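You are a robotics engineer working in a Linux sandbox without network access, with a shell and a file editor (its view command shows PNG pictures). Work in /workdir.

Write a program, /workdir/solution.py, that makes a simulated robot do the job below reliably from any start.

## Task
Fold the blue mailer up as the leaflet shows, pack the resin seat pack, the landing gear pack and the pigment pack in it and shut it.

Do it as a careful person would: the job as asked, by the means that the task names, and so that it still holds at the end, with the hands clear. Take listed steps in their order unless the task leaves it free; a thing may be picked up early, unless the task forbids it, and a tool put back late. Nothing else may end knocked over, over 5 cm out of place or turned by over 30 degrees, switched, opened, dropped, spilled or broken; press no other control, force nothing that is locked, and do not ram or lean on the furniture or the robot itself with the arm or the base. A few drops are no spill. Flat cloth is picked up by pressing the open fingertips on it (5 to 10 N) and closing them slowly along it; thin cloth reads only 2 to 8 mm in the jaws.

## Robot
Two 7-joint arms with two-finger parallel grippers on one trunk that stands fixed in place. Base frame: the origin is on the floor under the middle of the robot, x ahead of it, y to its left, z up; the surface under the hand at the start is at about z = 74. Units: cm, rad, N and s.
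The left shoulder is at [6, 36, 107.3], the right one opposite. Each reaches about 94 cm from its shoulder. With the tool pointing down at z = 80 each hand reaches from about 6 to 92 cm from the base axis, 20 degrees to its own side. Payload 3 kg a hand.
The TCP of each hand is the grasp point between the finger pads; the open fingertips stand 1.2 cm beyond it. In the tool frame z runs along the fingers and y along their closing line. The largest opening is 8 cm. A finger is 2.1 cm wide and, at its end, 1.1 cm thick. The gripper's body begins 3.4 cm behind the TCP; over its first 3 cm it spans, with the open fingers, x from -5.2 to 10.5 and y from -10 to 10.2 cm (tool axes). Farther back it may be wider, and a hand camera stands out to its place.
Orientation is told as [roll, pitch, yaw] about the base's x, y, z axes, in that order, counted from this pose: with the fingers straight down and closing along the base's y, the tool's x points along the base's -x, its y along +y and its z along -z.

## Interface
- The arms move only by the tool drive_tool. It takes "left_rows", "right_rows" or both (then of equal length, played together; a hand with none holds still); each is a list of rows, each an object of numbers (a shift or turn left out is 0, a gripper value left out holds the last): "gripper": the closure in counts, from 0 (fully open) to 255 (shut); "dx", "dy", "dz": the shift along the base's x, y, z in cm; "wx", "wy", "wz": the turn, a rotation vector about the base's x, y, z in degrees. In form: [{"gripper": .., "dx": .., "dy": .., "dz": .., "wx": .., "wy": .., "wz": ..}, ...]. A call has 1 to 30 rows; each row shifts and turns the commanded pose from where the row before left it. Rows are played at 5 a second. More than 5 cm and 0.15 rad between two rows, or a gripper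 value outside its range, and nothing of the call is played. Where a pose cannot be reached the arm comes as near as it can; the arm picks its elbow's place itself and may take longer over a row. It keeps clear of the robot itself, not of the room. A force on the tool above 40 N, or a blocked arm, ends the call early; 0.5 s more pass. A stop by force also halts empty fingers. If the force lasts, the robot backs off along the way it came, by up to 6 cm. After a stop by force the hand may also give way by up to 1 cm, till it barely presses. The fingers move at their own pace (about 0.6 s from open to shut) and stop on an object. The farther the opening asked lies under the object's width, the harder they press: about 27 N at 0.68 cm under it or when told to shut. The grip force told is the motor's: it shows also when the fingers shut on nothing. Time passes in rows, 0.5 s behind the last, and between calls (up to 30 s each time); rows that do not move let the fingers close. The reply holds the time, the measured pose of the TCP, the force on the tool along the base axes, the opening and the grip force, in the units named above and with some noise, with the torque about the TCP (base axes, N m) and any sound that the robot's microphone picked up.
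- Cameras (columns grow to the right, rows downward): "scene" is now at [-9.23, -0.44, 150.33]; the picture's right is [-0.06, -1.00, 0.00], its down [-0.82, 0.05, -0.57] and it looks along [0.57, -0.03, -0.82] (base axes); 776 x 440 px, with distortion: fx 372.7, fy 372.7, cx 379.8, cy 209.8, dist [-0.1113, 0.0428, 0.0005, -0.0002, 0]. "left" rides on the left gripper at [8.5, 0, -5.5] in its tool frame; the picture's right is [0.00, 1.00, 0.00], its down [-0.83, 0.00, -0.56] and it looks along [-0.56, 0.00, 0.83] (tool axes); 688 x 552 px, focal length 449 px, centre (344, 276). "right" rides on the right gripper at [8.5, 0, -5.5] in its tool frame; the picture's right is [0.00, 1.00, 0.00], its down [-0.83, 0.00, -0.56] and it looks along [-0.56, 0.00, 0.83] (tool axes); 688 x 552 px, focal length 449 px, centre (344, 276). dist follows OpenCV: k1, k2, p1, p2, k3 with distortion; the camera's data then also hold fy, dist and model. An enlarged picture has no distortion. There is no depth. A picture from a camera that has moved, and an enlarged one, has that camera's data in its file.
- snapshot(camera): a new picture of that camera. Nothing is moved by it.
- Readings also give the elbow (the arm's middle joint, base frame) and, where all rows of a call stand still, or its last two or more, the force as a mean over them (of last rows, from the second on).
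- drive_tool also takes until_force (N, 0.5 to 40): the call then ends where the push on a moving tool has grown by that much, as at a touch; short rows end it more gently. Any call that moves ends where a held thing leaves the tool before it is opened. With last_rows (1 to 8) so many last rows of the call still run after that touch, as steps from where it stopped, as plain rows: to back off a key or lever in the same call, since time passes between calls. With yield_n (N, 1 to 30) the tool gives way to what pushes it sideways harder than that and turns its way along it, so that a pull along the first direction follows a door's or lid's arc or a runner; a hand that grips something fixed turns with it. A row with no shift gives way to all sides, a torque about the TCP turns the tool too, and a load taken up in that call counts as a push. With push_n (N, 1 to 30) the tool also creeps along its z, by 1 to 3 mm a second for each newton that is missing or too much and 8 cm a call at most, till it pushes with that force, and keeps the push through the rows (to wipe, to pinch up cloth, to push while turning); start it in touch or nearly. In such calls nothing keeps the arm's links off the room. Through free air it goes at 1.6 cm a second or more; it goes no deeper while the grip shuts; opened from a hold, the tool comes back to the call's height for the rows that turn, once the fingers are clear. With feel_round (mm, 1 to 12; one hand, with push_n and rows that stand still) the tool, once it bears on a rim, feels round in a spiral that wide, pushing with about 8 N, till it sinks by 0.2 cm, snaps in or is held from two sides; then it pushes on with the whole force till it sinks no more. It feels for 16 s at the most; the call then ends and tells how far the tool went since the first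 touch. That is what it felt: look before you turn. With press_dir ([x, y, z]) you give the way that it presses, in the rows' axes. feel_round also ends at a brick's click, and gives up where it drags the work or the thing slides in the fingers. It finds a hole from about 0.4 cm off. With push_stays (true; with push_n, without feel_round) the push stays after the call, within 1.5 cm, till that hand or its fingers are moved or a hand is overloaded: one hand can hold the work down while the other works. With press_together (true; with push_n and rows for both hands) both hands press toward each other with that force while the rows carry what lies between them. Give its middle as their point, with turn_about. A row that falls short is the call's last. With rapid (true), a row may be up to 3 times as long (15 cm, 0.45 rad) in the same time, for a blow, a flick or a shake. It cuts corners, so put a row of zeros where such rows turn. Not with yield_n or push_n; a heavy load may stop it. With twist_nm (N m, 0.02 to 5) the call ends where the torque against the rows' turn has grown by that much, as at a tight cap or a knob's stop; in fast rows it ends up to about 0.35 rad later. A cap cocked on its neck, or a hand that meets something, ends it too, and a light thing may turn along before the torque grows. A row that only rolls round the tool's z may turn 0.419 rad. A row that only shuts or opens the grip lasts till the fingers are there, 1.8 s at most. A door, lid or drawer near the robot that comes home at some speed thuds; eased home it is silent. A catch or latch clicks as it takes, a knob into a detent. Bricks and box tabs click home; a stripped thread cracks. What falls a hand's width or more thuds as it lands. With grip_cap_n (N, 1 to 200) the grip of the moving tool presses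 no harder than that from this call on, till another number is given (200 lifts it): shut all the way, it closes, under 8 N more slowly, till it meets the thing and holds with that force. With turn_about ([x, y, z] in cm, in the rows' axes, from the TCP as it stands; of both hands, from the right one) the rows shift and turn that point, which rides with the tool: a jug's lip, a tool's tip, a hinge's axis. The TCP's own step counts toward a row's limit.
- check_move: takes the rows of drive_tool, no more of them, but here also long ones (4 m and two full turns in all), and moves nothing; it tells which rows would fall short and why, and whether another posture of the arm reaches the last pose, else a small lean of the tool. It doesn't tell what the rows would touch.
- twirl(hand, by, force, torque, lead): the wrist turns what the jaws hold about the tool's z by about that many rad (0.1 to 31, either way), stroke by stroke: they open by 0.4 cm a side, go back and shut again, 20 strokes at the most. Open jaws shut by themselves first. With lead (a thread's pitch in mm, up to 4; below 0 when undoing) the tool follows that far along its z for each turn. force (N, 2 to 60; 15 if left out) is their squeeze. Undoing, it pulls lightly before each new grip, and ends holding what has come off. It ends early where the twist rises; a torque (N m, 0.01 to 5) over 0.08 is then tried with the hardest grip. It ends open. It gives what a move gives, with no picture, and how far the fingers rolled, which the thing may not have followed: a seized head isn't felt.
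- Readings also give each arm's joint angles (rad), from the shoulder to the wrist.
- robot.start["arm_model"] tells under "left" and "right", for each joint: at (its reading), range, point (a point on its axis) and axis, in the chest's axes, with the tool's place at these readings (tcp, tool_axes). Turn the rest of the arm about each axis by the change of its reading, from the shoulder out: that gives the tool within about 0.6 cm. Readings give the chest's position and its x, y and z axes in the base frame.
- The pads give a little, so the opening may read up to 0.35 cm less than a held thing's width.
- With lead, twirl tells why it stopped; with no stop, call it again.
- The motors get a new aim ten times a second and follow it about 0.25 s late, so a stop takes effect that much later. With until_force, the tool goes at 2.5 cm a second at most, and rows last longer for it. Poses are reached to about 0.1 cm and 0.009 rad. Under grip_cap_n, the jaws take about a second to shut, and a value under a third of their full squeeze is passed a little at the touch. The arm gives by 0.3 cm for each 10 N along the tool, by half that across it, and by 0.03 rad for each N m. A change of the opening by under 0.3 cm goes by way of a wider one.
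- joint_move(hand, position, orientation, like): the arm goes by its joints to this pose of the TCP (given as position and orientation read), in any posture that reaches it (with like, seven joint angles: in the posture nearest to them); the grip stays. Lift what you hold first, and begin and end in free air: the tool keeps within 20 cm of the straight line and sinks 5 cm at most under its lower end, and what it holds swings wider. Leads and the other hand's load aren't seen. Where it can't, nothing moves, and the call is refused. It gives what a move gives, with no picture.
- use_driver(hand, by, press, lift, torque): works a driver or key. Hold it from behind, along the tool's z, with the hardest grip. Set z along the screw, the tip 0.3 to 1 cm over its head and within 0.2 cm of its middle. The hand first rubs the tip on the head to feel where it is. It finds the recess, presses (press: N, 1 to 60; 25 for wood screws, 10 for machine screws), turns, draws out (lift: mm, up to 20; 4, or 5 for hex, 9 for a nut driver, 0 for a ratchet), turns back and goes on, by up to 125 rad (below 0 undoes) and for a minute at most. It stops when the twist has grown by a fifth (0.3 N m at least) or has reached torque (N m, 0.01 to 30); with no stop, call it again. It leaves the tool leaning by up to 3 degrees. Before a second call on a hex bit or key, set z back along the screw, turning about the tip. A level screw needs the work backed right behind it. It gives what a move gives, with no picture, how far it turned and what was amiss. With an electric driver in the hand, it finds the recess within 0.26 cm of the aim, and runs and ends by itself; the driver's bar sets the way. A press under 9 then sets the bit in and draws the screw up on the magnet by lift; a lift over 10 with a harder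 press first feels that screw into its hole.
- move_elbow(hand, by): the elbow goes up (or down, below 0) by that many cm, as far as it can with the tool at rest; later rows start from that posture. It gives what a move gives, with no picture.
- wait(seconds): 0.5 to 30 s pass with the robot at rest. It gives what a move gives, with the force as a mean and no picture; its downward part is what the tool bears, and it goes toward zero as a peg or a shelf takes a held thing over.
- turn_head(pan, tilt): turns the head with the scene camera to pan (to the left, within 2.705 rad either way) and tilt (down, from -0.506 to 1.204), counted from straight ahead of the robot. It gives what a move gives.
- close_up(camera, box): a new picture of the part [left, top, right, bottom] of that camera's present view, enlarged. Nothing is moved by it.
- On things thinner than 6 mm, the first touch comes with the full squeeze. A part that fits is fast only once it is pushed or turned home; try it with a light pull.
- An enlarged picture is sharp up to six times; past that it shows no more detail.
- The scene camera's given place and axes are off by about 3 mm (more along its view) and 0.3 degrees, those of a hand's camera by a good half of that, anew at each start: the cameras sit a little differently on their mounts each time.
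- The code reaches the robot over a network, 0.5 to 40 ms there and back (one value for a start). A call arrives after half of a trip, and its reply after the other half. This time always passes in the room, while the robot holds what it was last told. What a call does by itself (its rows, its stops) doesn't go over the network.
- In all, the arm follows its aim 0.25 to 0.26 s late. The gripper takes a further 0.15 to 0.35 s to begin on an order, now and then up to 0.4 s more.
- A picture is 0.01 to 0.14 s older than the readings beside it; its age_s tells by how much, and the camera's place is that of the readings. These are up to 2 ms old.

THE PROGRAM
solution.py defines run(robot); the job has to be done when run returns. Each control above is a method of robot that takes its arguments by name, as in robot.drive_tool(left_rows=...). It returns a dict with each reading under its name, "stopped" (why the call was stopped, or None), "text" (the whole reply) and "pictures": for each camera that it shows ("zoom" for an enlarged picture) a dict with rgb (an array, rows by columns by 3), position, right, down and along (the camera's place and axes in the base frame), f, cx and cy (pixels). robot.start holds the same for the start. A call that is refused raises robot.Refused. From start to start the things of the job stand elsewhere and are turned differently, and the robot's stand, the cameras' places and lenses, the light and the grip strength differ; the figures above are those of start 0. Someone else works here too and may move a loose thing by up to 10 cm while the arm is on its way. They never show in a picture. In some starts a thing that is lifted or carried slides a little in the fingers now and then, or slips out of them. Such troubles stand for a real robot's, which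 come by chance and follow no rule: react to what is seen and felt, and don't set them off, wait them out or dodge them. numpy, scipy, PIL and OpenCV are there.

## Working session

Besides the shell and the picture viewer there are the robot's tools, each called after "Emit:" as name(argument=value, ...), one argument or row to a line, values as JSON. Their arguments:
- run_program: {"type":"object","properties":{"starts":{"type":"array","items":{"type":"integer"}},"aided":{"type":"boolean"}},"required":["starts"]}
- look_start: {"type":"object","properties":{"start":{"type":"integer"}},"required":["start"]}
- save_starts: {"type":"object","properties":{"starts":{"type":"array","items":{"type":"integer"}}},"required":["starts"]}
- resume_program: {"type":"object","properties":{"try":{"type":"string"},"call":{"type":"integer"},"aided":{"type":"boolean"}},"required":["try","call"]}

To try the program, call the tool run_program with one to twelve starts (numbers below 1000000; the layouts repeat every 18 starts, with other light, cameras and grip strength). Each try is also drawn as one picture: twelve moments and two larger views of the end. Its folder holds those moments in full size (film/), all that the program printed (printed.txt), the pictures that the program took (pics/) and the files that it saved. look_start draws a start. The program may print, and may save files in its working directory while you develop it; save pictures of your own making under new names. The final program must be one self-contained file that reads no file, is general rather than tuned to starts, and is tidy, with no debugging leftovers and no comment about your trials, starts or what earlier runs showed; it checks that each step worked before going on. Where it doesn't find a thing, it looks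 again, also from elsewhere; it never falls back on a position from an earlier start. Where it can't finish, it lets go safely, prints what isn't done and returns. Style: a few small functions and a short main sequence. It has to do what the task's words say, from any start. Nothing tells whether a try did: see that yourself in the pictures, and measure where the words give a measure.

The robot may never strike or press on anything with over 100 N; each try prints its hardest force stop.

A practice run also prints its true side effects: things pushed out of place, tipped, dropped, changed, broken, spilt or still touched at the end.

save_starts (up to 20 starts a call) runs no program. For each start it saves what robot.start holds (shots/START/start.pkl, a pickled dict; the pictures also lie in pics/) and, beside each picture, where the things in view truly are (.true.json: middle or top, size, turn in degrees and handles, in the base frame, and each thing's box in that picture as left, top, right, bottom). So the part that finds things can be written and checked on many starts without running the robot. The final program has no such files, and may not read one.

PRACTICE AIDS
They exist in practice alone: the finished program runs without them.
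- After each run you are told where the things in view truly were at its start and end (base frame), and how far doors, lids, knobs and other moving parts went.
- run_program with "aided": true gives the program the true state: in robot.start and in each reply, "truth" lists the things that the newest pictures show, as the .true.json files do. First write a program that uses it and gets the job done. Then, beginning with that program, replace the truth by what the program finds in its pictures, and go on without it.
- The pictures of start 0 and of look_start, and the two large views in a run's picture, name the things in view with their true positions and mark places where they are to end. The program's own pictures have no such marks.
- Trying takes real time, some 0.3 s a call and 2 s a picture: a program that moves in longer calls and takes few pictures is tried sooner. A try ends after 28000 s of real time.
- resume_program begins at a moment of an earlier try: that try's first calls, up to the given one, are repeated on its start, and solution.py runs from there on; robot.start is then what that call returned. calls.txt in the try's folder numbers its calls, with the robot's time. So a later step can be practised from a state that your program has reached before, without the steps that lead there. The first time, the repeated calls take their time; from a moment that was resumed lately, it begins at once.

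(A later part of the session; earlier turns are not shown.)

```bash
cd /workdir; cat dev/see.py
```

```text
# ---------------------------------------------------------------- the mailer's shape
# Its frame lies under the middle of the base: x runs toward the lid, y to the left.

BACK, END, MID = 5.15, 9.8, 0.15        # the creases round the base, and half the card's thickness
WALL, LID, FLAP, WING = 5.8, 9.9, 5.15, 8.7


def polar(degrees, along, across=0.0):
    """The point that lies `along` a panel turned by so many degrees, and `across` behind it."""
    c, s = np.cos(np.radians(degrees)), np.sin(np.radians(degrees))
    return along * c + across * s, along * s - across * c


def flat_face(half):
    return vec(*[(x, y, 2 * MID) for x, y in half], *[(x, -y, 2 * MID) for x, y in half[::-1]])


def block(length, width, height):
    square = vec((-1, -1), (1, -1), (1, 1), (-1, 1)) * (length / 2, width / 2)
    low, high = (np.column_stack([square, [z] * 4]) for z in (0, height))
    return [low, high] + [vec(low[k - 1], low[k], high[k], high[k - 1]) for k in range(4)]


def wall_face(angle, rest):
    """The back wall with its ears and with what lies beyond, raised by the angle."""
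    face = flat_face([(5.15, 9.45), (5.4, 13.7), (5.8, 14.1), (9.1, 14.1), (10.6, 11.6), (10.75, 9.5), *rest])
    x, z = polar(angle, face[:, 0] - BACK, -MID)
    return np.column_stack([BACK + x, face[:, 1], MID + z])


def lid_face(angle):
    return wall_face(angle, [(11.25, 9.2), (11.65, 10.2), (13.1, 11.9), (15.3, 13.55), (18.4, 13.55), (20.1, 8.75),
                             (20.85, 8.75), (20.85, 8.3), (24, 8.3), (25.3, 7.7), (26, 6.2)])


def inside(box, place):
    return np.all(np.abs(box.local(place.origin)) < (3.6, 7.4, 1))


FRONT, STANDING = (wall_face(angle, [(10.95, 9.5)]) * (-1, 1, 1) for angle in (0, 85))
LEFT = flat_face([(0, 5.3), (15.65, 5.3), (15.8, 4.85), (16.35, 4.85), (21.8, 4.55), (21.8, 0.9), (22.1, 0.8)])[:, [1, 0, 2]]
RIGHT = LEFT * (1, -1, 1)
SHELL = [face + (0, 0, 0.5) for face in block(10.6, 19.9, 5.6)]     # its foot is lost in shadow
BLANK = [FRONT, LEFT, RIGHT, lid_face(0)]


# ---------------------------------------------------------------- seeing

class View:
    """A picture with its camera; `error` is the shift and the turn of the camera on its mount."""

    def __init__(self, picture, error=(0,) * 6):
        self.place, self.error = vec(*picture["position"]), vec(*error)
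        self.axes = vec(picture["right"], picture["down"], picture["along"])
        self.focal, self.centre = picture["f"], vec(picture["cx"], picture["cy"]) - 0.5
        rgb = cv2.GaussianBlur(picture["rgb"].astype(np.float32), (0, 0), 0.8)
        self.rgb = rgb / np.median(rgb[rgb[..., 0] >= np.percentile(rgb[..., 0], 70)], axis=0)
        red, _, blue = cv2.split(self.rgb)
        self.blue = blue - red > 0.2 * (blue + red) + 0.02
        self.rim = np.where(self.blue, 0.5 - distance_transform_edt(self.blue), distance_transform_edt(~self.blue) - 0.5)

    def local(self, points):
        turn = Rotation.from_rotvec(self.error[3:], degrees=True).as_matrix()
        return (points - self.place) @ self.axes.T @ turn + self.error[:3]

    def project(self, points):
        local = self.local(points)
        return self.centre + self.focal * local[..., :2] / np.maximum(local[..., 2:], 1)

    def sample(self, image, points, outside=0.0):
        pixels = np.moveaxis(self.project(points), -1, 0)[::-1]
        return map_coordinates(image.astype(np.float32), pixels, order=1, cval=outside)

    def gaps(self, points):
        """How far outside the blue the points appear, in cm."""
        return self.sample(self.rim, points, 99) * self.local(points)[..., 2] / self.focal

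    def on_plane(self, pixel, height):
        ray = vec(*(pixel - self.centre) / self.focal, 1) @ self.axes
        return self.place + ray * (TABLE + height - self.place[2]) / ray[2]

    def cover(self, box, faces):
        mask = np.zeros(self.blue.shape, np.uint8)
        for face in faces:
            cv2.fillPoly(mask, [np.rint(self.project(box.points(face))).astype(np.int32)], 1)
        return mask

    def outline(self, box, faces, behind=()):
        """Points on those edges of the faces that should show against the table."""
        points = np.vstack([np.linspace(a, b, 1 + int(np.linalg.norm(b - a) / 0.4), endpoint=False)
                            for face in faces for a, b in zip(face, np.roll(face, 1, axis=0))])
        inner = cv2.erode(self.cover(box, [*faces, *behind]), np.ones((3, 3), np.uint8))
        return points[self.sample(inner, box.points(points), 1) < 0.9]

    def agreement(self, box, faces, behind=()):
        gaps = self.gaps(box.points(self.outline(box, faces, behind)))
        return np.sum(np.abs(gaps) < 0.3) / max(len(gaps), 30)

    def fit(self, box, faces, behind=()):
        for scale in (0.6, 0.15):
            points = self.outline(box, faces, behind)
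            if len(points) > 30:
                box = Frame(*least_squares(lambda place: self.gaps(Frame(*place).points(points)), box.place,
                                           loss="cauchy", f_scale=scale, x_scale=(1, 1, 4)).x)
        return box

    def search(self, box, faces, shift, turn):
        """The place near the given one where the outline of the faces runs best along the rim of the blue."""
        points = self.outline(box, faces)[::3]
        shifts = np.mgrid[-shift:shift + 0.1, -shift:shift + 0.1, :1].reshape(3, -1, 1).transpose(1, 2, 0)
        yaws = box.yaw + np.arange(-turn, turn + 1, 4)
        costs = [np.minimum(np.abs(self.gaps(Frame(*box.place[:2], yaw).points(points) + shifts)), 1.2).sum(axis=1)
                 for yaw in yaws]
        best_yaw, best_shift = np.unravel_index(np.argmin(costs), np.shape(costs))
        return Frame(*(box.origin + shifts[best_shift, 0])[:2], yaws[best_yaw])

    def pack(self, pack):
        """The frame under a pack, from the hull of its colour, or None."""
        hue, strength, value = cv2.split(cv2.cvtColor(self.rgb, cv2.COLOR_RGB2HSV))
        mask = (np.abs((hue - pack.hue + 180) % 360 - 180) < pack.spread) & (strength * np.minimum(1, 1.6 * value) > pack.strength)
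        mask = cv2.morphologyEx(mask.astype(np.uint8), cv2.MORPH_CLOSE, np.ones((5, 5), np.uint8))
        corners = np.vstack(block(pack.length, pack.width, PACK_HEIGHT)[:2]) + (0, 0, TRAY)

        def misfit(place, hull):
            shape = cv2.convexHull(self.project(Frame(*place).points(corners)).astype(np.float32))
            common = cv2.intersectConvexConvex(shape, hull)[0]
            return 1 - common / (cv2.contourArea(shape) + cv2.contourArea(hull) - common)

        hulls = [cv2.convexHull(blob)[:, 0].astype(np.float32) for blob
                 in cv2.findContours(mask, cv2.RETR_EXTERNAL, cv2.CHAIN_APPROX_SIMPLE)[0] if cv2.contourArea(blob) > 40]
        guesses = [(vec(*self.on_plane(hull.mean(axis=0), 1.2)[:2], yaw), hull) for hull in hulls for yaw in range(0, 180, 15)]
        guesses = [(place, hull) for place, hull in guesses if 28 < place[0] < 88 and -48 < place[1] < 45]
        if not guesses:
            return None
        first, hull = min(guesses, key=lambda guess: misfit(*guess))
        best = minimize(misfit, first, (hull,), "Nelder-Mead", options={"initial_simplex": first + np.eye(4, 3) * (0.5, 0.5, 6)})
        return Frame(*best.x[:2], (best.x[2] + 90) % 180 - 90) if best.fun < 0.45 else None


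class Eyes:
    """Keeps track of the mailer with the head camera, which it first sets right against a hand's camera."""

    def __init__(self, arms):
        self.arms, self.error, self.box, self.view, self.edge, self.window = arms, np.zeros(6), None, None, None, None

    def begin(self):
        camera = self.arms.robot.start["pictures"]["scene"]
        centre, half = vec(camera["cx"], camera["cy"]), camera["f"] * vec(0.56, 0.32)
        self.window = [int(value) for value in (*centre - half, *centre + half)]
        self.arms.call("turn_head", pan=0.08, tilt=0.87)
        self.find(BLANK)
        self.calibrate()
        self.edge = self.table_edge()

    def look(self):
        return View(self.arms.call("close_up", camera="scene", box=self.window)["pictures"]["zoom"], self.error)

    def through(self, hand):
        return View(self.arms.call("snapshot", camera=hand)["pictures"][hand])

    def views(self, hand):
        """Pictures of the table: from the head, with the hands out of the way, then from a hand at several places."""
        self.arms.clear()
        yield self.look()
        for x, y in ((44, 22), (56, 22), (50, 4)):
            self.arms.fly(hand, pose_of((x, y * SIDE[hand], TABLE + 32), (15, 0)))
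            view = self.through(hand)
            self.arms.clear()
            yield view

    def find(self, faces, lid=None):
        """The mailer's frame, from the faces that lie firm; `lid` is about the angle at which its lid stands."""
        behind = [] if lid is None else [lid_face(lid)]
        for self.view in self.views("left"):
            near = self.box or Frame(54, 14, 0)
            for shift, turn in ((0, 0), (12, 32), (22, 88))[0 if self.box else 2:]:
                box = self.view.fit(self.view.search(near, faces + behind, shift, turn), faces, behind)
                share = self.view.agreement(box, faces, behind); log('find', shift, box.place, '%.2f' % share, vs_truth(box))
                if share > 0.6:
                    self.box = box
                    return box
        raise Failed("the mailer is not seen in the shape that it should have")

    def find_pack(self, pack):
        for view in self.views("right"):
            place = view.pack(pack)
            if place:
                return place
        raise Failed("the %s is not seen" % pack.name)

    def sees_packed(self, pack):
        self.arms.fly("right", self.box.pose((-1.5, 0, 14)), height=12)
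        place = self.through("right").pack(pack); log('packed?', place and self.box.local(place.origin))
        return place is not None and inside(self.box, place)

    def sees_shut(self):
        """From the side, nothing blue may stand above the walls or before the front one."""
        self.arms.fly("left", self.box.pose((0, 24, 10), (0, 35), -90), opening=8)
        view = self.through("left")
        gaps = view.gaps(self.box.points([(-4, -8.5, 7.3), (-6.6, 8, 4), (0, 9.9, 3)])); log('shut?', gaps)
        return min(gaps[:2]) > 0 > gaps[2]

    def lid_angle(self):
        angle = max(range(0, 100, 2), key=lambda angle: self.view.agreement(self.box, [lid_face(angle)], [LEFT, RIGHT])); log('lid angle', angle)
        return angle

    def calibration_poses(self):
        return [pose_of((max(self.box.place[0] + 2, 48), self.box.place[1], TABLE + 28), yaw=yaw) for yaw in (-80, 70)]

    def calibrate(self):
        """See the blank through the left hand's camera from two sides, and solve for both cameras' errors."""
        views = []
        for pose in self.calibration_poses():
            self.arms.fly("left", pose)
            views.append(self.through("left"))
        box = self.find(BLANK)
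        views.append(self.view)
        outlines = [view.outline(box, BLANK) for view in views]

        def gaps(values):
            views[0].error = views[1].error = values[3:9]
            views[2].error = values[9:]
            return np.concatenate([view.gaps(Frame(*values[:3]).points(points)) for view, points in zip(views, outlines)]
                                  + [0.25 * values[3:]])

        values = vec(*box.place, *np.zeros(12))
        for scale in (0.6, 0.12):
            values = least_squares(gaps, values, loss="cauchy", f_scale=scale).x
        self.box, self.error = Frame(*values[:3]), values[9:]; log('cal', values[3:], vs_truth(self.box), ['%.2f' % v.agreement(self.box, BLANK) for v in views])

    def table_edge(self):
        """The x at which the table's top ends in front."""
        grid = np.mgrid[22:60:0.1, -15:35:0.5, TABLE:TABLE + 1].squeeze().transpose(1, 2, 0)
        light = np.median(np.log(self.view.sample(self.view.rgb[..., 2], grid) + 0.05), axis=1)
        rise = light[6:] - light[:-6]
        lit = light[6:] > np.median(light[-60:]) - 0.5
        edge = grid[3 + np.argmax(rise * lit), 0, 0]; log('edge', edge)
        return edge
```

```bash
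cd /workdir; cat dev/fold.py
```

```text
# ---------------------------------------------------------------- folding

def span(first, last, step=10):
    return np.linspace(first, last, 2 + int(abs(last - first) / step))


def wall_grip(box, hand, angle, y=5.7, z=3.8, lean=35):
    """The grip on the front wall, which stands at that angle; the hand leans out of the other's way."""
    pose = box.mirrored(hand).pose((-BACK, y, z), (0, lean), -90)
    return box.pitched(pose, angle - 90, -BACK, MID)


def take_front(arms, hand, grip):
    arms.fly(hand, backed(grip, 14), grip, opening=4)
    arms.pinch(hand, "the front wall", 0.15, 0.5, grip_cap_n=200)


def hold_front(arms, box, hand, *grip):
    take_front(arms, hand, wall_grip(box, hand, *grip))
    arms.bear(hand, 15)


def let_go(arms, hand, opening=4):
    arms.grip(hand, opening, touch=True)
    arms.go(hand, backed(arms.aim[hand], 12))


def fold_front_wall(arms, box):
    def under(angle):
        reach, depth = np.interp(angle, [55, 60, 150], [5.8, 5.0, 4.4]), np.interp(angle, [0, 25, 55, 60], [2.0, 1.4, 0.7, 0])
        x, z = polar(angle, reach, MID)
        lean = np.interp(angle, [15, 55, 90, 130, 160], [-30, -35, -35, -30, -25]), np.interp(angle, [50, 130], [-11, -24])
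        return box.pose((-BACK - x, np.interp(angle, [30, 95, 135], [-4.5, -6, -7.8]), MID + z), lean, 90, tip=(0, 4, 1.2 - depth))

    low = raised(under(0), -0.7)
    arms.fly("right", backed(low, 4), opening=8, height=9)
    arms.go("right", low, step=1)
    arms.fly("left", box.pose((0.5, 5, 1.0), (22, 11), 6), opening=0, height=16)
    arms.bear("left", 29); show(arms, 'held')
    arms.go("right", *map(under, span(0, 148, 5)), step=1)
    press_on(arms, "right", map(under, range(152, 166, 4)), 10); show(arms, 'front over')
    arms.go("right", *map(under, span(148, 60)), step=1); show(arms, 'front back')
    arms.go("left", arms.aim["left"] + [1, 1, 1.5, 0, 0, 0], arms.aim["left"] + [3, 12, 4, 0, 0, 0])


def fold_front_ear(arms, box, hand):
    def behind(angle):
        y, x = polar(angle, 3.3, 1.2)
        pose = box.mirrored(hand).pose((x - BACK, 9.45 + y, 2.6), (0, 22), -90, tip=(0, 3.05, 1.2))
        return box.pitched(pose, -6, -BACK, MID)

    arms.fly(hand, behind(-45), opening=5, height=8)
    arms.go(hand, *map(behind, span(-45, 150, 15)), step=1.2); show(arms, 'ear150')
    arms.go(hand, wall_grip(box, hand, 84, 6.8, 2.6, 22), step=1)
    arms.pinch(hand, "the front ear", 0.48, 1.0, grip_cap_n=200)
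    arms.wait(4); show(arms, 'ear pinched')
    let_go(arms, hand, 5)


def raise_lid(arms, box, edge):
    """Rock the blank over the table's edge, slip a finger under the flap and lift."""
    def under(angle, y=6.8):
        x, z = polar(angle, 17.6)
        return box.pose((BACK + x, y, MID + z), (9, 37), 66, tip=(0.9, 0, 1.2))

    arms.fly("right", box.pose((-6.1, -3, 0.9), yaw=90), opening=6.6)
    arms.bear("right", 26)
    held = arms.aim["right"]
    arms.fly("left", under(8, 11), opening=0); show(arms, 'held')
    arms.go("right", box.pitched(raised(held, 0.65), -14, edge - box.place[0], 0), step=1); show(arms, 'rocked')
    arms.go("left", under(8), step=1.5); show(arms, 'under')
    arms.go("right", held, step=1); show(arms, 'down')
    arms.go("left", *map(under, span(8, 90)), step=2); arms.wait(6); show(arms, 'lid up')
    arms.go("left", *map(under, span(90, 33)), under(33, 14), step=2); show(arms, 'lid rest')
    arms.rise("left", 24)
    arms.rise("right", 6)


def press_on(arms, hand, path, seconds):
    """Follow the poses till the card pushes back hard, and stay till the crease has set."""
    for pose in path:
        arms.go(hand, pose, step=0.4, still=3, touch=True); log(arms.force(hand))
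        if np.linalg.norm(arms.force(hand)) > 12:
            break
    arms.wait(seconds)


def hold_side(arms, box, hand):
    arms.fly(hand, box.mirrored(hand).pose((0, 19.3, 1.6), (0, 18), -90), opening=6.4, height=10)
    arms.bear(hand, 28)


def fold_back_wall(arms, box):
    def behind(angle, reach=19.0):
        reach, depth = (20.85, 2) if angle < 80 else (reach, 0)
        x, z = polar(angle, reach, MID)
        return box.pose((BACK + x, 0, MID + z), (np.interp(angle, [60, 120], [0, 22]), 6), tip=(0.9, 0, 1.2 - depth))

    arms.fly("left", behind(35) + [2, 0, 0, 0, 0, 0], opening=0, height=22); show(arms, 'behind')
    arms.go("left", *map(behind, span(35, 132)), step=2); show(arms, 'back132')
    arms.go("left", behind(132, 4.8), step=2); show(arms, 'slid')
    press_on(arms, "left", [behind(angle, 4.8) for angle in range(138, 164, 4)], 15); show(arms, 'pressed')
    arms.go("left", *[behind(angle, 4.8) for angle in span(135, 112)], behind(112, 19), *map(behind, span(112, 70)), step=1.5); show(arms, 'back rest')
    arms.rise("left", 24)
    arms.go("left", box.pose((9, 26, 23)))


def back_ear_pose(box, hand, angle, opening):
    """The outer finger behind the ear; the hand swings round the lid's wing as the ear turns."""
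    keys = [-15, 20, 50, 80, 100, 125, 170]
    y, x = polar(angle, np.interp(angle, [-15, 100, 140], [4.2, 3.9, 3.6]), np.interp(angle, [-15, 20, 170], [2.5, 1.3, 1.0]))
    lean = np.interp(angle, [-15, 80], [-1, -12]), np.interp(angle, keys, [61, 58, 55, 51, 36, 22, 15])
    yaw = np.interp(angle, keys, [-52, -46, -40, -34, -15, -3, 0])
    give = np.interp(angle, [110, 170], [0, 1.6 if hand == "left" else 0.2])
    point = BACK - x + give, 9.45 + y, np.interp(angle, [80, 140], [3.7, 3.1])
    return box.mirrored(hand).pose(point, lean, yaw, tip=(0, opening / 2 + 0.55, 1.2))


def fold_back_ear(arms, box, hand):
    angles = span(-15, 170, 15)
    openings = np.interp(angles, [110, 170], [8, 1])
    path = [back_ear_pose(box, hand, *step) for step in zip(angles, openings)]
    aside = path[0] + [0.5, 6 * SIDE[hand], 2.5, 0, 0, 0]
    arms.fly(hand, raised(aside, 4), opening=8)
    arms.go(hand, aside, path[0], step=1.2); show(arms, 'be start')
    arms.go(hand, *path[1:], step=1.2, opening=openings); show(arms, 'be170')
    arms.wait(8)
    arms.go(hand, *path[-2:5:-1], step=1.5, opening=openings[:5:-1])
    arms.go(hand, path[6] + [-1, 7 * SIDE[hand], 3, 0, 0, 0]); show(arms, 'be out')


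def stand_lid(arms, box, hand):
    """Push the lid from behind till the back wall stands upright."""
    def behind(angle, y=6.8):
        x, z = polar(angle, 18, 1.25)
        return box.mirrored(hand).pose((BACK + x, y, MID + z), (0, 40), 70)

    arms.fly(hand, behind(52, 16), opening=0, height=22)
    arms.go(hand, *map(behind, span(52, 96)), step=2.5); show(arms, 'lid pushed')
    arms.go(hand, behind(80), behind(80, 16), step=2); show(arms, 'lid stands')


def raise_side(arms, box, hand):
    side, holder = box.mirrored(hand), OTHER[hand]

    def under(angle):
        reach, depth = (12.0, 1.6) if angle < 46 else (10.4, 0)
        y, z = polar(angle, reach, MID)
        return side.pose((-2.8, END + y, MID + z), (0, 44), 90, tip=(0.9, 0, 1.2 - depth))

    held = arms.aim[holder]
    eased = raised(held, 0.5)
    arms.fly(hand, under(14) + [0, 4.5 * SIDE[hand], 0, 0, 0, 0], height=6, opening=0)
    arms.go(holder, eased, side.turned(eased, (8, 0, 0), (0, -22 if hand == "left" else -12, 0)), step=1.5); show(arms, 'lifted')
    arms.go(hand, under(14), step=1.5)
    arms.go(holder, eased, held, step=0.8); show(arms, 'down')
    arms.go(hand, *map(under, span(14, 87)), step=1.2); show(arms, 'side87')
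    arms.go(hand, straddle(side, 10.3, 10.2, 0, 20, 1.1), step=1.5); show(arms, 'turned')


def straddle(side, y, z, opening, lean, back=0):
    return side.pose((-0.9, y, z), (0, lean), tip=(0, -opening / 2 - back, 1.2))


def roll_side(arms, box, hand):
    side = box.mirrored(hand)
    over = [straddle(side, 9.7 + y, 6.15 + z, 4.4, 18, 1.1) for y, z in (polar(angle, 4.1) for angle in (110, 135, 160))]
    down = [straddle(side, y, z, 4.4, lean) for y, z, lean in ((6.5, 6.2, 15), (6.5, 4.5, 6), (6.5, 3, 0), (6.6, 1.8, 0))]
    arms.go(hand, straddle(side, 10.3, 10.2, 4.4, 20, 1.1), step=0.5, opening=(0, 4.4), touch=True)
    arms.go(hand, *over, *down, step=0.7); show(arms, 'rolled')
    arms.go(hand, side.pose((-0.9, 9.4, 1.9)), step=0.15, opening=(4.4, 1), touch=True, grip_cap_n=200)
    arms.pinch(hand, "the side wall", 0.6, 1.3); show(arms, 'pinch')
    clicks = arms.clicks
    arms.grip(hand, 0, still=3, touch=True, grip_cap_n=7)
    for newtons in (22, 30):
        if arms.clicks == clicks:
            arms.bear(hand, newtons); show(arms, 'borne')
    let_go(arms, hand, 3); show(arms, 'shut')
    if arms.clicks == clicks:
        raise Failed("the %s wall's tab did not click into its slot" % hand)
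```

```bash
cd /workdir; cat dev/lid.py dev/main.py dev/dbg.py
```

```text
# ---------------------------------------------------------------- the lid

LID_HINGE = WALL + MID
TILT = 7        # of the open lid, back from upright


def fold_flap(arms, box):
    """Start the flap's crease between the fingers, then buckle it under the palm, leaving it springy."""
    def palm(ahead, up, lean=0):
        pose = box.pose((BACK - ahead, 4, LID_HINGE + LID + up), yaw=-90, tip=(0, 0, -3.74))
        return box.pitched(box.pitched(pose, -lean, BACK, LID_HINGE + LID), TILT, BACK, MID)

    arms.fly("left", palm(0, FLAP + 6), palm(0, FLAP + 0.3), opening=5, height=28); show(arms, 'over flap')
    arms.pinch("left", "the flap", 0.12, 0.5, grip_cap_n=200)
    arms.go("left", *(palm(0, FLAP, lean) for lean in span(0, 32)), step=1); show(arms, 'flap bent')
    arms.grip("left", 8, touch=True); show(arms, 'opened')
    arms.go("left", palm(2.4, 4.0), palm(2.4, 0.7), palm(2.4, 0.7, 28), step=0.8); show(arms, 'palm leant')
    arms.wait(4)
    arms.go("left", palm(2.4, 0.7), palm(2.4, 10), step=2); show(arms, 'flap free')


def fold_wing(arms, box, hand):
    """Push the wing round with shut fingers, then pinch it against the lid."""
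    def at(ahead, out, opening):
        pose = box.mirrored(hand).pose((BACK - ahead, WING + out, 10.8), (0, 72), 90, tip=(0, opening / 2, 1.2))
        return box.pitched(pose, TILT, BACK, MID)

    arms.fly(hand, at(-3.2, 6, 0), at(-3.2, 3.2, 0), opening=0, height=26); show(arms, 'behind wing')
    arms.go(hand, at(0.5, 3.4, 0), at(2.4, 2.2, 0), at(2.7, 0.3, 0), step=1); show(arms, 'wing 90')
    arms.go(hand, at(2.7, 0.3, 4.2), step=0.4, opening=(0, 4.2), touch=True)
    arms.go(hand, at(2.3, -2.6, 4.2), step=1); show(arms, 'wing 135')
    arms.go(hand, at(0.8, -3.1, 1), step=0.15, opening=(4.2, 1), touch=True)
    arms.pinch(hand, "the lid's wing", 0.45, 1.0, grip_cap_n=200)
    arms.grip(hand, 5, touch=True)
    arms.go(hand, at(3.4, -1, 5), at(3.4, 5, 5), step=1.5); show(arms, 'wing free')


def hold_wall(arms, box):
    arms.fly("left", box.pose((-8, 14, 12), (-10, 0)), box.pose((-3.8, 9.45, 7.5), (-10, 0)),
             box.pose((-3.2, 9.45, 4), (-10, 0)), opening=3, height=12)
    arms.pinch("left", "the side wall", 0.6, 1.3, grip_cap_n=200)
    arms.bear("left", 12)


def tuck_lid(arms, box):
    """Take the corner of lid and flap between the fingertips, steer the flap in behind the front wall and press."""
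    def corner(angle, opening=4.4):
        keys = [-7, 15, 40, 58, 66, 76, 82, 90]
        x, z = polar(90 + angle, LID - np.interp(angle, keys, [3.4, 3.6, 4.1, 4.6, 4.6, 4.2, 3.6, 3.6]), MID)
        point = BACK + np.interp(angle, [-7, 5], [0.7, 0]) + x, 0, LID_HINGE + z
        lean = np.interp(angle, keys, [31, 12, -3, -9, -14, -5, 4, 6])
        return box.pose(point, (lean, 0), -90, tip=(0, opening / 2, 1.2))

    arms.fly("left", raised(backed(corner(-TILT), 4), 2.2), opening=4.4, height=24); show(arms, 'over corner')
    arms.go("left", *map(corner, span(-TILT, 66, 4)), step=0.5, grip_cap_n=8); show(arms, 'lid 66')
    arms.go("left", *map(corner, span(66, 72, 4)), step=0.5); show(arms, 'lid 72')
    arms.go("left", *map(corner, span(72, 78, 4)), step=0.5); show(arms, 'lid 78')
    arms.go("left", *map(corner, span(78, 87, 4)), step=0.5); show(arms, 'lid 87')
    arms.bear("left", 10); show(arms, 'lid pressed')
    arms.wait(10)
    arms.go("left", raised(arms.aim["left"], 3), step=0.5); show(arms, 'lifted')


# ---------------------------------------------------------------- moving things

def slide(arms, box, goal, right):
    """Shift the flat blank with a fingertip behind its left wall and one behind (1) or before (-1) its right wall."""
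    def tips(frame, gap, height):       # leaning, so that they glide on an edge
        return {hand: frame.mirrored(hand).pose((sign * (6.35 + gap), 14.5, height), (0, -6), tip=(0, -1.1, 1.2))
                for hand, sign in (("left", 1), ("right", right))}

    def play(*places, **options):
        arms.move({hand: [tips(*place)[hand] for place in places] for hand in SIDE}, **options)

    play((box, 0.3, 16), (box, 0.3, 0.7), opening=0)
    play((box, 0.3, -0.05), step=0.09, still=3, touch=True); show(arms, 'tips down')
    if max(arms.force(hand)[2] for hand in SIDE) < 8:
        shares = np.linspace(0, 1, 2 + int(abs(goal.yaw - box.yaw) / 6))[1:]
        play(*((Frame(*box.place + share * (goal.place - box.place)), 0.3 * (right < 0), -0.05) for share in shares),
             step=0.7, touch=True); show(arms, 'slid')
    arms.move({hand: [raised(arms.aim[hand], 1), raised(arms.aim[hand], 16)] for hand in SIDE})


def carry(arms, eyes, place, faces, lid=84, hand="left", wall=90):
    """Draw the mailer over the table by its front wall, which stands at the angle `wall`, till it is in place."""
    goal = Frame(max(place[0], eyes.edge + 8), *place[1:])
    for _ in range(3):
        box = eyes.find(faces, lid)
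        if box.near(goal, (1, 1.5), 3):
            return box
        here, there = (wall_grip(frame, hand, wall) for frame in (box, goal))
        take_front(arms, hand, here)
        arms.go(hand, raised(here, 0.4), raised(there, 0.4), there, step=1.2)
        let_go(arms, hand); show(arms, 'carried')
        eyes.box = goal
    raise Failed("the mailer does not come to its place")


def pick(arms, eyes, pack):
    """Look at the pack from close by, and take it across its width."""
    place = eyes.find_pack(pack)
    for _ in range(4):
        arms.fly("right", place.pose((-1, 0, 9)), opening=pack.width + 2, height=12)
        place, before = eyes.through("right").pack(pack) or eyes.find_pack(pack), place; log('pack', place.place, before.place, vs_pack(pack, place))
        if np.linalg.norm(place.origin - before.origin) < 1.5:
            break
    arms.fly("right", place.pose((-1.1, 0, 3)), height=8)
    arms.go("right", place.pose((-1.1, 0, 0.9)), step=0.7)
    arms.pinch("right", "the " + pack.name, pack.width - 0.6, pack.width + 0.4, grip_cap_n=25); show(arms, 'picked')


def stow(arms, box, pack):
    """Lay the held pack into its place, leaning the hand away from the nearer side wall."""
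    def at(height):
        return box.pose((-0.7, pack.place, height), (0, -2.5 * pack.place))

    arms.fly("right", box.pose((-1.5, -24, 9.5)), at(9.5), height=9.5); show(arms, 'over box')
    if arms.width("right") < pack.width - 1:
        raise Failed("the %s slipped out" % pack.name)
    arms.go("right", at(2.1), step=0.8); show(arms, 'in box')
    arms.grip("right", pack.width + 0.6, still=2, touch=True)
    arms.go("right", at(9.5), step=1.5); show(arms, 'stowed')


# ---------------------------------------------------------------- the job's steps

def bring_to_edge(arms, eyes):
    goal = Frame(max(eyes.edge + 6, CLEAR_OF_TRUNK), 21, 0)
    for _ in range(8):
        box = eyes.find(BLANK)
        if box.near(goal, (0.35, 2.5), 2):
            return
        lined_up = box.place[0] > goal.place[0] and box.near(goal, (8, 2), 8)
        eyes.box = Frame(goal.place[0], box.place[1], 0) if lined_up else Frame(*goal.place + (3.5, 0, 0))
        slide(arms, box, eyes.box, 1 if lined_up else -1)
    raise Failed("the blank does not come to the table's edge")


def start_lid(arms, eyes):
    bring_to_edge(arms, eyes)
    raise_lid(arms, eyes.box, eyes.edge)
    eyes.find([FRONT, LEFT, RIGHT], 46)
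    if eyes.lid_angle() < 34:
        raise Failed("the lid stayed down")


def stand_front(arms, eyes):
    fold_front_wall(arms, eyes.find([FRONT, LEFT, RIGHT], 46))


def stand_back(arms, eyes):
    box = carry(arms, eyes, (52, 34, 12), [LEFT, RIGHT, STANDING], 46, "right", 84)
    hold_side(arms, box, "right")
    fold_back_wall(arms, box)
    fold_back_ear(arms, box, "left")
    arms.rise("right", 10)


def form_left(arms, eyes):
    box = eyes.find([LEFT, RIGHT, STANDING], 68)
    hold_front(arms, box, "right", 86)
    fold_front_ear(arms, box, "left")
    arms.go("left", box.pose((0, 26, 20)))
    stand_lid(arms, box, "left")
    raise_side(arms, box, "left")
    arms.go("right", box.pitched(arms.aim["right"], 4, -BACK, MID), step=1)
    roll_side(arms, box, "left")
    let_go(arms, "right")


def form_right(arms, eyes):
    box = carry(arms, eyes, (48, 31, 4), [*SHELL, RIGHT])
    hold_front(arms, box, "left", 90)
    fold_back_ear(arms, box, "right")
    fold_front_ear(arms, box, "right")
    raise_side(arms, box, "right")
    roll_side(arms, box, "right")
    let_go(arms, "left"); show(arms, 'formed')


def put_in(arms, eyes, pack):
    box = carry(arms, eyes, (49, 19, 14), SHELL)
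    place = eyes.view.pack(pack)
    if place and not inside(box, place) or not eyes.sees_packed(pack):
        pick(arms, eyes, pack)
        stow(arms, box, pack)
        if not eyes.sees_packed(pack):
            raise Failed("the %s is not in the mailer" % pack.name)


def turn_flap(arms, eyes):
    box = eyes.find(SHELL, 84)
    hold_front(arms, box, "right", 90, 5.7, 4.4, 41)
    fold_flap(arms, box)
    let_go(arms, "right")


def turn_left_wing(arms, eyes):
    box = carry(arms, eyes, (48, 30, -7), SHELL)
    hold_front(arms, box, "right", 90, 5.7, 4.4, 41)
    fold_wing(arms, box, "left")
    let_go(arms, "right")


def turn_right_wing(arms, eyes):
    box = eyes.find(SHELL, 84)
    hold_wall(arms, box)
    fold_wing(arms, box, "right")
    arms.go("right", box.pose((0, -26, 22), (0, -30), -30))
    let_go(arms, "left", 3)


def shut(arms, eyes):
    tuck_lid(arms, eyes.find(SHELL, 84))
    if not eyes.sees_shut():
        raise Failed("the lid did not stay shut")
    arms.clear()


def recover(arms):
    """Set down a pack that is held, let go, and back out along the fingers."""
    if arms.width("right") > 3 and arms.reading["right_gripper_force"] > 5:
        arms.go("right", raised(arms.aim["right"], TABLE + 2 - arms.aim["right"][2]), touch=True, until_force=4)
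    for hand in SIDE:
        arms.grip(hand, arms.width(hand) + 1.5, touch=True, grip_cap_n=200)
    for hand in SIDE:
        if arms.aim[hand][2] < TABLE + 22:
            arms.go(hand, backed(arms.aim[hand], 9), step=1.5, touch=True)


def attempt(arms, eyes, step, *things):
    for _ in range(3):
        try:
            step(arms, eyes, *things)
            return True
        except (Failed, arms.robot.Refused) as trouble:
            print("Trouble:", trouble); log('TROUBLE', trouble); show(arms, 'trouble'); halt()
            with suppress(Failed, arms.robot.Refused):
                recover(arms)
    return False


def run(robot):
    arms = Arms(robot)
    eyes = Eyes(arms)
    steps = [("find the mailer", lambda arms, eyes: eyes.begin()),
             ("raise the lid", start_lid),
             ("fold the front wall", stand_front),
             ("fold the back wall", stand_back),
             ("form the left side", form_left),
             ("form the right side", form_right),
             *(("pack the " + pack.name, put_in, pack) for pack in PACKS),
             ("fold the flap", turn_flap),
             ("fold the left wing", turn_left_wing),
             ("fold the right wing", turn_right_wing),
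             ("shut the lid", shut)]; steps = pick_steps(arms, eyes, steps)
    for done, (name, *step) in enumerate(steps):
        log('STEP', name, state(arms, eyes))
        if not attempt(arms, eyes, *step):
            print("Not done:", ", ".join(name for name, *_ in steps[done:]))
            with suppress(Failed, robot.Refused):
                arms.clear()
            return
    print("The mailer is folded, packed and shut.")


LOG = open('log.txt', 'w')
np.set_printoptions(precision=2, suppress=True, linewidth=200)
TRUTH = {}; QUIET = [False]
NCALL = [0]
_call = Arms.call
def _counted(self, name, **k):
    NCALL[0] += 1
    r = _call(self, name, **k)
    for t in r.get('truth') or []: TRUTH[t['name']] = t
    if r.get('heard'): log('HEARD', r['heard'])
    return r
Arms.call = _counted
def log(*a): print(NCALL[0], *a, file=LOG, flush=True)
SHORT = {'front wall':'F','back wall':'B','lid':'lid','outer wall':'o','wall top':'t','inner wall':'i','front ear':'fe','back ear':'be','lid wing':'w','tuck flap':'flap'}
def angles(names=None):
    out = []
    for k, t in TRUTH.items():
        if 'now' in t and (names is None or k in names) and abs(t['now']) > 1.5 and not -14 < t['now'] < -10:
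            k = k.replace('blue mailer ', ''); s = ''
            for p in ('left ', 'right '):
                if k.startswith(p): s = p[0].upper(); k = k[len(p):]
            out.append('%s%s=%d' % (s, SHORT.get(k, k), round(t['now'])))
    return ' '.join(sorted(o for o in out if not (QUIET[0] and o[:2] in ('Lb','Lf','Li','Lo','Rb','Rf','Ri','Ro') and 84 < float(o.split('=')[1]) < 98)))
def show(arms, tag, cam='scene'):
    if not SHOW[0]: return log(tag, 'FL', arms.force('left').round(0), 'FR', arms.force('right').round(0), 'w %.2f %.2f' % (arms.width('left'), arms.width('right')), *tight(arms))
    r = arms.call('snapshot', camera=cam); m = TRUTH.get('blue mailer')
    seen = [t['name'] for t in r.get('truth') or []]
    if 'blue mailer back wall' not in seen:
        for c in ('right', 'left'):
            seen += [t['name'] for t in arms.call('snapshot', camera=c).get('truth') or []]
            if 'blue mailer back wall' in seen: break
    log(tag, '|', angles(seen), '|', *((m['centre'], m['yaw'], m['tilt']) if 'blue mailer' in seen else ()), 'FL', arms.force('left').round(0), 'FR', arms.force('right').round(0), 'w %.2f %.2f' % (arms.width('left'), arms.width('right')), *tight(arms))
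def tight(arms):
    lo, hi = np.array([-2.86, -1.73, -2.86, 0.1, -2.86, -0.58, -3.65]), np.array([2.86, 1.73, 2.86, 3.04, 2.86, 3.12, 2.08]); out = []
    for h in SIDE:
        q = np.array(arms.reading[h + '_joint angles']); lo, hi = np.array(RANGE[h]).T; m = np.minimum(q - lo, hi - q)
        if m.min() < .25: out.append('%s j%d %.2f' % (h[0].upper(), m.argmin() + 1, m.min()))
        if abs(q[5]) < .12: out.append(h[0].upper() + 'sing')
    out.append('e%d' % arms.reading['left_elbow'][1])
    if arms.reading['right_elbow'][1] < -42: out.append('Relbow %.0f' % arms.reading['right_elbow'][1])
    return out
RANGE = {'left': [[-2.86, 2.86], [-1.73, 1.73], [-2.86, 2.86], [0.1, 3.04], [-2.86, 2.86], [-0.58, 3.12], [-3.65, 2.08]], 'right': [[-2.86, 2.86], [-1.73, 1.73], [-2.86, 2.86], [0.1, 3.04], [-2.86, 2.86], [-0.58, 3.12], [-3.65, 2.08]]}
SHOW = [True]; HALT = [True]; FIRST, LAST, STATE = 0, 99, None
class Halt(BaseException): pass
def halt():
    if HALT[0]: raise Halt()
def vs_truth(box):
    m = TRUTH.get('blue mailer')
    if not m: return ''
    return 'err', vec(*box.place[:2] - m['centre'][:2], (box.yaw - m['yaw'] - 90 + 90) % 180 - 90)
def vs_pack(pack, place):
    m = TRUTH.get(pack.name)
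    return m and ('err', vec(*place.place[:2] - m['centre'][:2], (place.yaw - m['yaw'] + 90) % 180 - 90))
def state(arms, eyes):
    return repr([eyes.error.round(3).tolist(), eyes.box and eyes.box.place.round(2).tolist(), eyes.edge and round(float(eyes.edge), 2), eyes.window]) if SHOW[0] else ''
def pick_steps(arms, eyes, steps):
    if STATE:
        e, b, eyes.edge, eyes.window = STATE
        eyes.error, eyes.box = vec(*e), Frame(*b)
    return steps[FIRST:LAST]
_run = run
def run(robot):
    try: _run(robot)
    except Halt: pass
```

```bash
cd /workdir; ls runs | tail -8; cat /tmp/l.sh /tmp/t.sh; for d in runs/093*; do echo == $d; grep -n -A14 "STEP fold the front wall" $d/log.txt 2>/dev/null | cut -c1-190 || ls $d; done
```

```text
091_start14
092_start14
093_start0
093_start1
093_start12
093_start14
093_start3
093_start7
#!/bin/bash
cd /workdir; for d in $(ls -d runs/*|tail -${1:-1}); do echo "== $d"; cat $d/log.txt | sed 's/Lt=8. //;s/Rt=8. //;s/, 74\.[12]\]/]/;s/\. /,/g;s/  */ /g;s/\.\]/]/g;s/-0\([],]\)/0\1/g;s/, /,/g;s/\[ /[/g;s/array//;s/\(STEP [a-z ]*\)\[.*/\1/;s/[LR][bf]e=\(89\|90\) //g;s/[LR]o=90 //g;s/F[LR] \[-\?[01],-\?[01],-\?[01]\] //g' | cut -c1-170; done
#!/bin/bash
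# t.sh N lines: tail of each of the last N runs
/tmp/l.sh $1 > /tmp/all.txt; for r in $(grep "^==" /tmp/all.txt | cut -c4-); do echo "== $r"; awk -v s="== $r" '/^==/{p=($0==s);next} p' /tmp/all.txt | tail -$2; done
== runs/093_start0
22:72 STEP fold the front wall [[-0.025, 0.154, -0.435, 0.289, 0.097, -0.183], [36.35, 20.25, -1.1], 29.6, [171, 90, 588, 329]]
23-73 find 0 [36.35 20.25 -1.12] 0.98 ('err', array([ 0.05, -0.05, -0.12]))
24-82 held | B=45 | [36.3, 20.3, 74.1] -91.0 0 FL [-4. -1. 31.] FR [ 0. -0.  0.] w 0.00 8.00 e49
25-85 [-3.2  0.1 12.6]
26-87 front over | B=44 F=144 Lfe=-23 Rfe=-23 | [36.7, 20.2, 74.1] -89.0 0 FL [ 1. -1. 28.] FR [-2.  1. 11.] w 0.00 7.95 e49
27-89 front back | B=44 F=86 Lfe=-9 Rfe=-9 | [36.7, 20.2, 74.1] -89.0 0 FL [ 1. -2. 28.] FR [-1. -0.  2.] w 0.00 7.97 e49
28-90 STEP fold the back wall [[-0.025, 0.154, -0.435, 0.289, 0.097, -0.183], [36.35, 20.25, -1.12], 29.6, [171, 90, 588, 329]]
29-95 find 0 [36.93 20.46  0.87] 0.97 ('err', array([ 0.13, -0.04, -0.13]))
30-101 carried | B=43 F=84 Lfe=-9 Rfe=-9 | [52.0, 34.2, 74.1] -78.0 0 FL [0. 0. 0.] FR [-1. -0. -0.] w 0.00 3.98 e56
31-104 find 0 [52.04 34.18 12.06] 0.99 ('err', array([ 0.04, -0.02,  0.06]))
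32-116 behind | B=43 F=84 Rfe=-9 | [52.2, 34.2, 74.2] -78.0 0 FL [ 0. -0. -0.] FR [-8. -5. 25.] w 0.00 6.37 e52
33-118 back132 | B=128 F=84 Rfe=-9 lid=7 | [52.2, 34.2, 74.2] -78.0 0 FL [ 1. -0.  1.] FR [-4. -5. 24.] w 0.00 6.38 e55
34-120 slid | B=133 F=84 Rfe=-9 | [52.2, 34.2, 74.1] -78.0 0 FL [0. 1. 3.] FR [-4. -3. 24.] w 0.00 6.38 e56
35-121 [2.2 1.  4.9]
36-122 [3.8 0.  6.9]
== runs/093_start1
22:72 STEP fold the front wall [[0.109, 0.357, -0.409, -0.001, -0.126, 0.156], [50.65, 20.66, -1.15], 44.6, [184, 98, 575, 321]]
23-73 find 0 [50.65 20.67 -1.19] 0.96 ('err', array([ 0.05,  0.07, -0.19]))
24-82 held | B=46 | [50.6, 20.6, 74.1] -91.0 0 FL [-9.  3. 30.] FR [0. 0. 0.] w 0.02 7.99 e52
25-85 [-2.3 -0.9 10.3]
26-86 [-3.6 -0.3 13.4]
27-88 front over | B=44 F=144 Lfe=-22 Rfe=-22 | [51.3, 20.3, 74.1] -88.0 0 FL [ 2. -2. 27.] FR [-2. -0. 12.] w 0.02 7.95 Rsing e52
28-90 front back | B=44 F=86 Lfe=-9 Rfe=-9 | [51.3, 20.4, 74.1] -88.0 0 FL [ 0. -2. 27.] FR [ 0.  0. -0.] w 0.02 8.00 e52
29-91 STEP fold the back wall [[0.109, 0.357, -0.409, -0.001, -0.126, 0.156], [50.65, 20.67, -1.19], 44.6, [184, 98, 575, 321]]
30-96 find 0 [51.52 20.8   2.02] 0.99 ('err', array([0.12, 0.1 , 0.02]))
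31-102 carried | B=43 F=84 Lfe=-9 Rfe=-9 | [52.7, 33.8, 74.1] -78.0 0 FL [-1. -0. -1.] FR [-0. -1. -0.] w 0.02 3.96 e55
32-105 find 0 [52.83 33.91 11.86] 0.99 ('err', array([ 0.13,  0.11, -0.14]))
33-117 behind | B=43 F=84 Rfe=-9 | [52.8, 33.9, 74.2] -78.0 0 FL [-0.  0. -0.] FR [-5. -3. 24.] w 0.02 6.37 e50
34-119 back132 | B=127 F=84 Rfe=-9 lid=7 | [52.8, 33.9, 74.2] -78.0 0 FL [ 1. -1.  1.] FR [-5. -3. 25.] w 0.02 6.37 e55
35-121 slid | B=133 F=84 Rfe=-9 | [52.8, 33.9, 74.1] -78.0 0 FL [1. 0. 4.] FR [-6. -4. 25.] w 0.02 6.37 e55
36-122 [3.8 2.9 4.4]
== runs/093_start12
22:72 STEP fold the front wall [[-0.101, 0.014, -0.086, 0.315, 0.134, 0.078], [40.82, 21.08, -2.07], 34.6, [209, 112, 549, 307]]
23-73 find 0 [40.8  21.07 -2.07] 0.96 ('err', array([ 0.1 ,  0.07, -0.07]))
24-82 held | B=46 | [40.7, 21.0, 74.1] -92.0 0 FL [-9.  2. 30.] FR [-0.  0.  0.] w 0.00 8.00 e51
25-85 [-0.1 -0.7  0.3]
26-86 [ 0.5 -0.4  0.2]
27-87 [0.7 0.8 0.4]
28-88 [ 0.1  0.1 -0.8]
29-90 front over | B=44 F=15 | [41.3, 20.8, 74.1] -89.0 0 FL [-1. -0. 26.] FR [-0. -0. -0.] w 0.00 8.00 e51
30-92 front back | B=44 F=15 | [41.3, 20.8, 74.1] -89.0 0 FL [-1. -2. 26.] FR [0. 0. 0.] w 0.00 8.00 e51
31-93 STEP fold the back wall [[-0.101, 0.014, -0.086, 0.315, 0.134, 0.078], [40.8, 21.07, -2.07], 34.6, [209, 112, 549, 307]]
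32-98 find 0 [41.55 21.29  0.84] 0.66 ('err', array([ 0.15,  0.09, -0.16]))
33-100 TROUBLE the right hand did not catch the front wall
34-101 trouble | B=44 F=15 | [41.4, 21.2, 74.1] -89.0 0 FL [-0.  1. -0.] FR [-0.  0.  1.] w 0.00 0.00 e55
== runs/093_start14
22:71 STEP fold the front wall [[-0.099, -0.018, -0.086, 0.096, -0.161, 0.164], [45.52, 21.58, -0.56], 39.5, [162, 85, 597, 334]]
23-72 find 0 [45.51 21.55 -0.65] 0.97 ('err', array([-0.09,  0.05,  0.35]))
24-80 held | B=46 | [45.7, 21.5, 74.1] -91.0 0 FL [-4.  2. 26.] FR [ 1. -0.  1.] w 0.00 8.00 e52
25-83 [-2.3 -0.4  8.5]
26-84 [-1.6 -1.8 13.3]
27-86 front over | B=44 F=140 | [46.5, 21.2, 74.1] -86.0 0 FL [ 4. -3. 22.] FR [-2. -1. 12.] w 0.00 7.96 e52
28-88 front back | B=44 F=83 | [46.5, 21.2, 74.1] -86.0 0 FL [ 3. -2. 23.] FR [-0.  1. -0.] w 0.00 7.97 e52
29-89 STEP fold the back wall [[-0.099, -0.018, -0.086, 0.096, -0.161, 0.164], [45.51, 21.55, -0.65], 39.5, [162, 85, 597, 334]]
30-94 find 0 [46.78 21.85  4.14] 0.99 ('err', array([0.08, 0.05, 0.14]))
31-100 carried | B=43 F=83 | [52.0, 34.0, 74.1] -78.0 0 FL [0. 0. 1.] FR [-0. -0.  0.] w 0.00 3.97 e55
32-103 find 0 [52.12 34.09 11.74] 1.00 ('err', array([ 0.12,  0.09, -0.26]))
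33-115 behind | B=43 F=83 | [52.1, 34.1, 74.2] -78.0 0 FL [ 0. -0. -0.] FR [-6. -5. 24.] w 0.00 6.35 e51
34-117 back132 | B=127 F=83 lid=7 | [52.0, 34.1, 74.2] -78.0 0 FL [2. 1. 1.] FR [-5. -5. 24.] w 0.00 6.35 e55
35-119 slid | B=133 F=83 | [52.0, 34.1, 74.1] -78.0 0 FL [1. 1. 3.] FR [-6. -6. 25.] w 0.00 6.35 e56
36-120 [3.9 1.8 3.2]
== runs/093_start3
22:71 STEP fold the front wall [[0.168, 0.076, -0.299, -0.289, -0.113, 0.001], [36.4, 21.27, -1.2], 29.6, [148, 77, 610, 341]]
23-72 find 0 [36.39 21.27 -1.2 ] 0.97 ('err', array([ 0.09,  0.07, -0.2 ]))
24-80 held | B=46 | [36.3, 21.2, 74.1] -91.0 0 FL [-3.  2. 26.] FR [-0.  0.  0.] w 0.01 7.97 e50
25-83 [-3.4  0.6 11.3]
26-84 [-2.9 -0.9 14.4]
27-86 front over | B=44 F=147 Lfe=-28 Rfe=-28 | [36.8, 21.0, 74.1] -88.0 0 FL [ 2. -3. 24.] FR [-2.  1. 12.] w 0.01 7.94 e50
28-88 front back | B=44 F=87 | [36.8, 21.0, 74.1] -88.0 0 FL [ 2. -3. 24.] FR [ 0. -0. -0.] w 0.01 7.98 e50
29-89 STEP fold the back wall [[0.168, 0.076, -0.299, -0.289, -0.113, 0.001], [36.39, 21.27, -1.2], 29.6, [148, 77, 610, 341]]
30-94 find 0 [37.1  21.32  1.58] 0.94 ('err', array([ 0.2 ,  0.02, -0.42]))
31-100 carried | B=43 F=84 | [52.0, 33.8, 74.1] -78.0 0 FL [ 0.  0. -0.] FR [-0.  0. -0.] w 0.01 3.97 e55
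32-103 find 0 [52.07 33.88 11.78] 0.97 ('err', array([ 0.07,  0.08, -0.22]))
33-115 behind | B=43 F=84 | [52.1, 33.9, 74.2] -78.0 0 FL [ 1.  0. -0.] FR [-7. -4. 26.] w 0.01 6.39 e51
34-117 back132 | B=127 F=84 lid=7 | [52.1, 33.9, 74.2] -78.0 0 FL [2. 0. 0.] FR [-6. -4. 26.] w 0.01 6.39 e55
35-119 slid | B=132 F=84 | [52.1, 33.9, 74.1] -78.0 0 FL [0. 1. 3.] FR [-6. -4. 25.] w 0.01 6.39 e55
36-120 [1.4 0.7 4.6]
== runs/093_start7
22:72 STEP fold the front wall [[0.122, 0.335, -0.329, 0.063, 0.05, 0.228], [36.38, 21.09, -1.54], 29.5, [205, 110, 554, 309]]
23-73 find 0 [36.37 21.1  -1.52] 0.97 ('err', array([-0.03,  0.  , -0.52]))
24-81 held | B=46 | [36.4, 21.1, 74.1] -91.0 0 FL [-5.  0. 27.] FR [ 1.  0. -1.] w 0.00 7.99 e50
25-84 [-3.2  3.2 11.3]
26-86 front over | B=44 F=141 | [37.0, 20.9, 74.1] -88.0 0 FL [ 2. -4. 24.] FR [-2.  3. 11.] w 0.00 7.98 e50
27-88 front back | B=44 F=84 | [37.0, 20.9, 74.1] -88.0 0 FL [ 2. -3. 26.] FR [ 1. -0. -0.] w 0.00 7.98 e50
28-89 STEP fold the back wall [[0.122, 0.335, -0.329, 0.063, 0.05, 0.228], [36.37, 21.1, -1.52], 29.5, [205, 110, 554, 309]]
29-94 find 0 [37.15 21.22  1.43] 1.00 ('err', array([ 0.05,  0.02, -0.57]))
30-100 carried | B=43 F=84 | [51.9, 34.1, 74.1] -78.0 0 FL [ 0.  0. -0.] FR [0. 0. 0.] w 0.00 3.99 e56
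31-103 find 0 [52.06 34.14 11.91] 1.00 ('err', array([ 0.16,  0.04, -0.09]))
32-115 behind | B=43 F=84 | [52.0, 34.2, 74.2] -78.0 0 FL [ 0.  1. -0.] FR [-6. -7. 26.] w 0.00 6.42 e51
33-117 back132 | B=127 F=84 lid=7 | [52.0, 34.2, 74.2] -78.0 0 FL [0. 1. 1.] FR [-5. -6. 26.] w 0.00 6.42 e55
34-119 slid | B=132 F=84 | [52.0, 34.2, 74.1] -78.0 0 FL [0. 1. 3.] FR [-5. -5. 27.] w 0.00 6.42 e55
35-120 [1.8 0.9 5.7]
36-121 [1.4 2.6 6.1]
```

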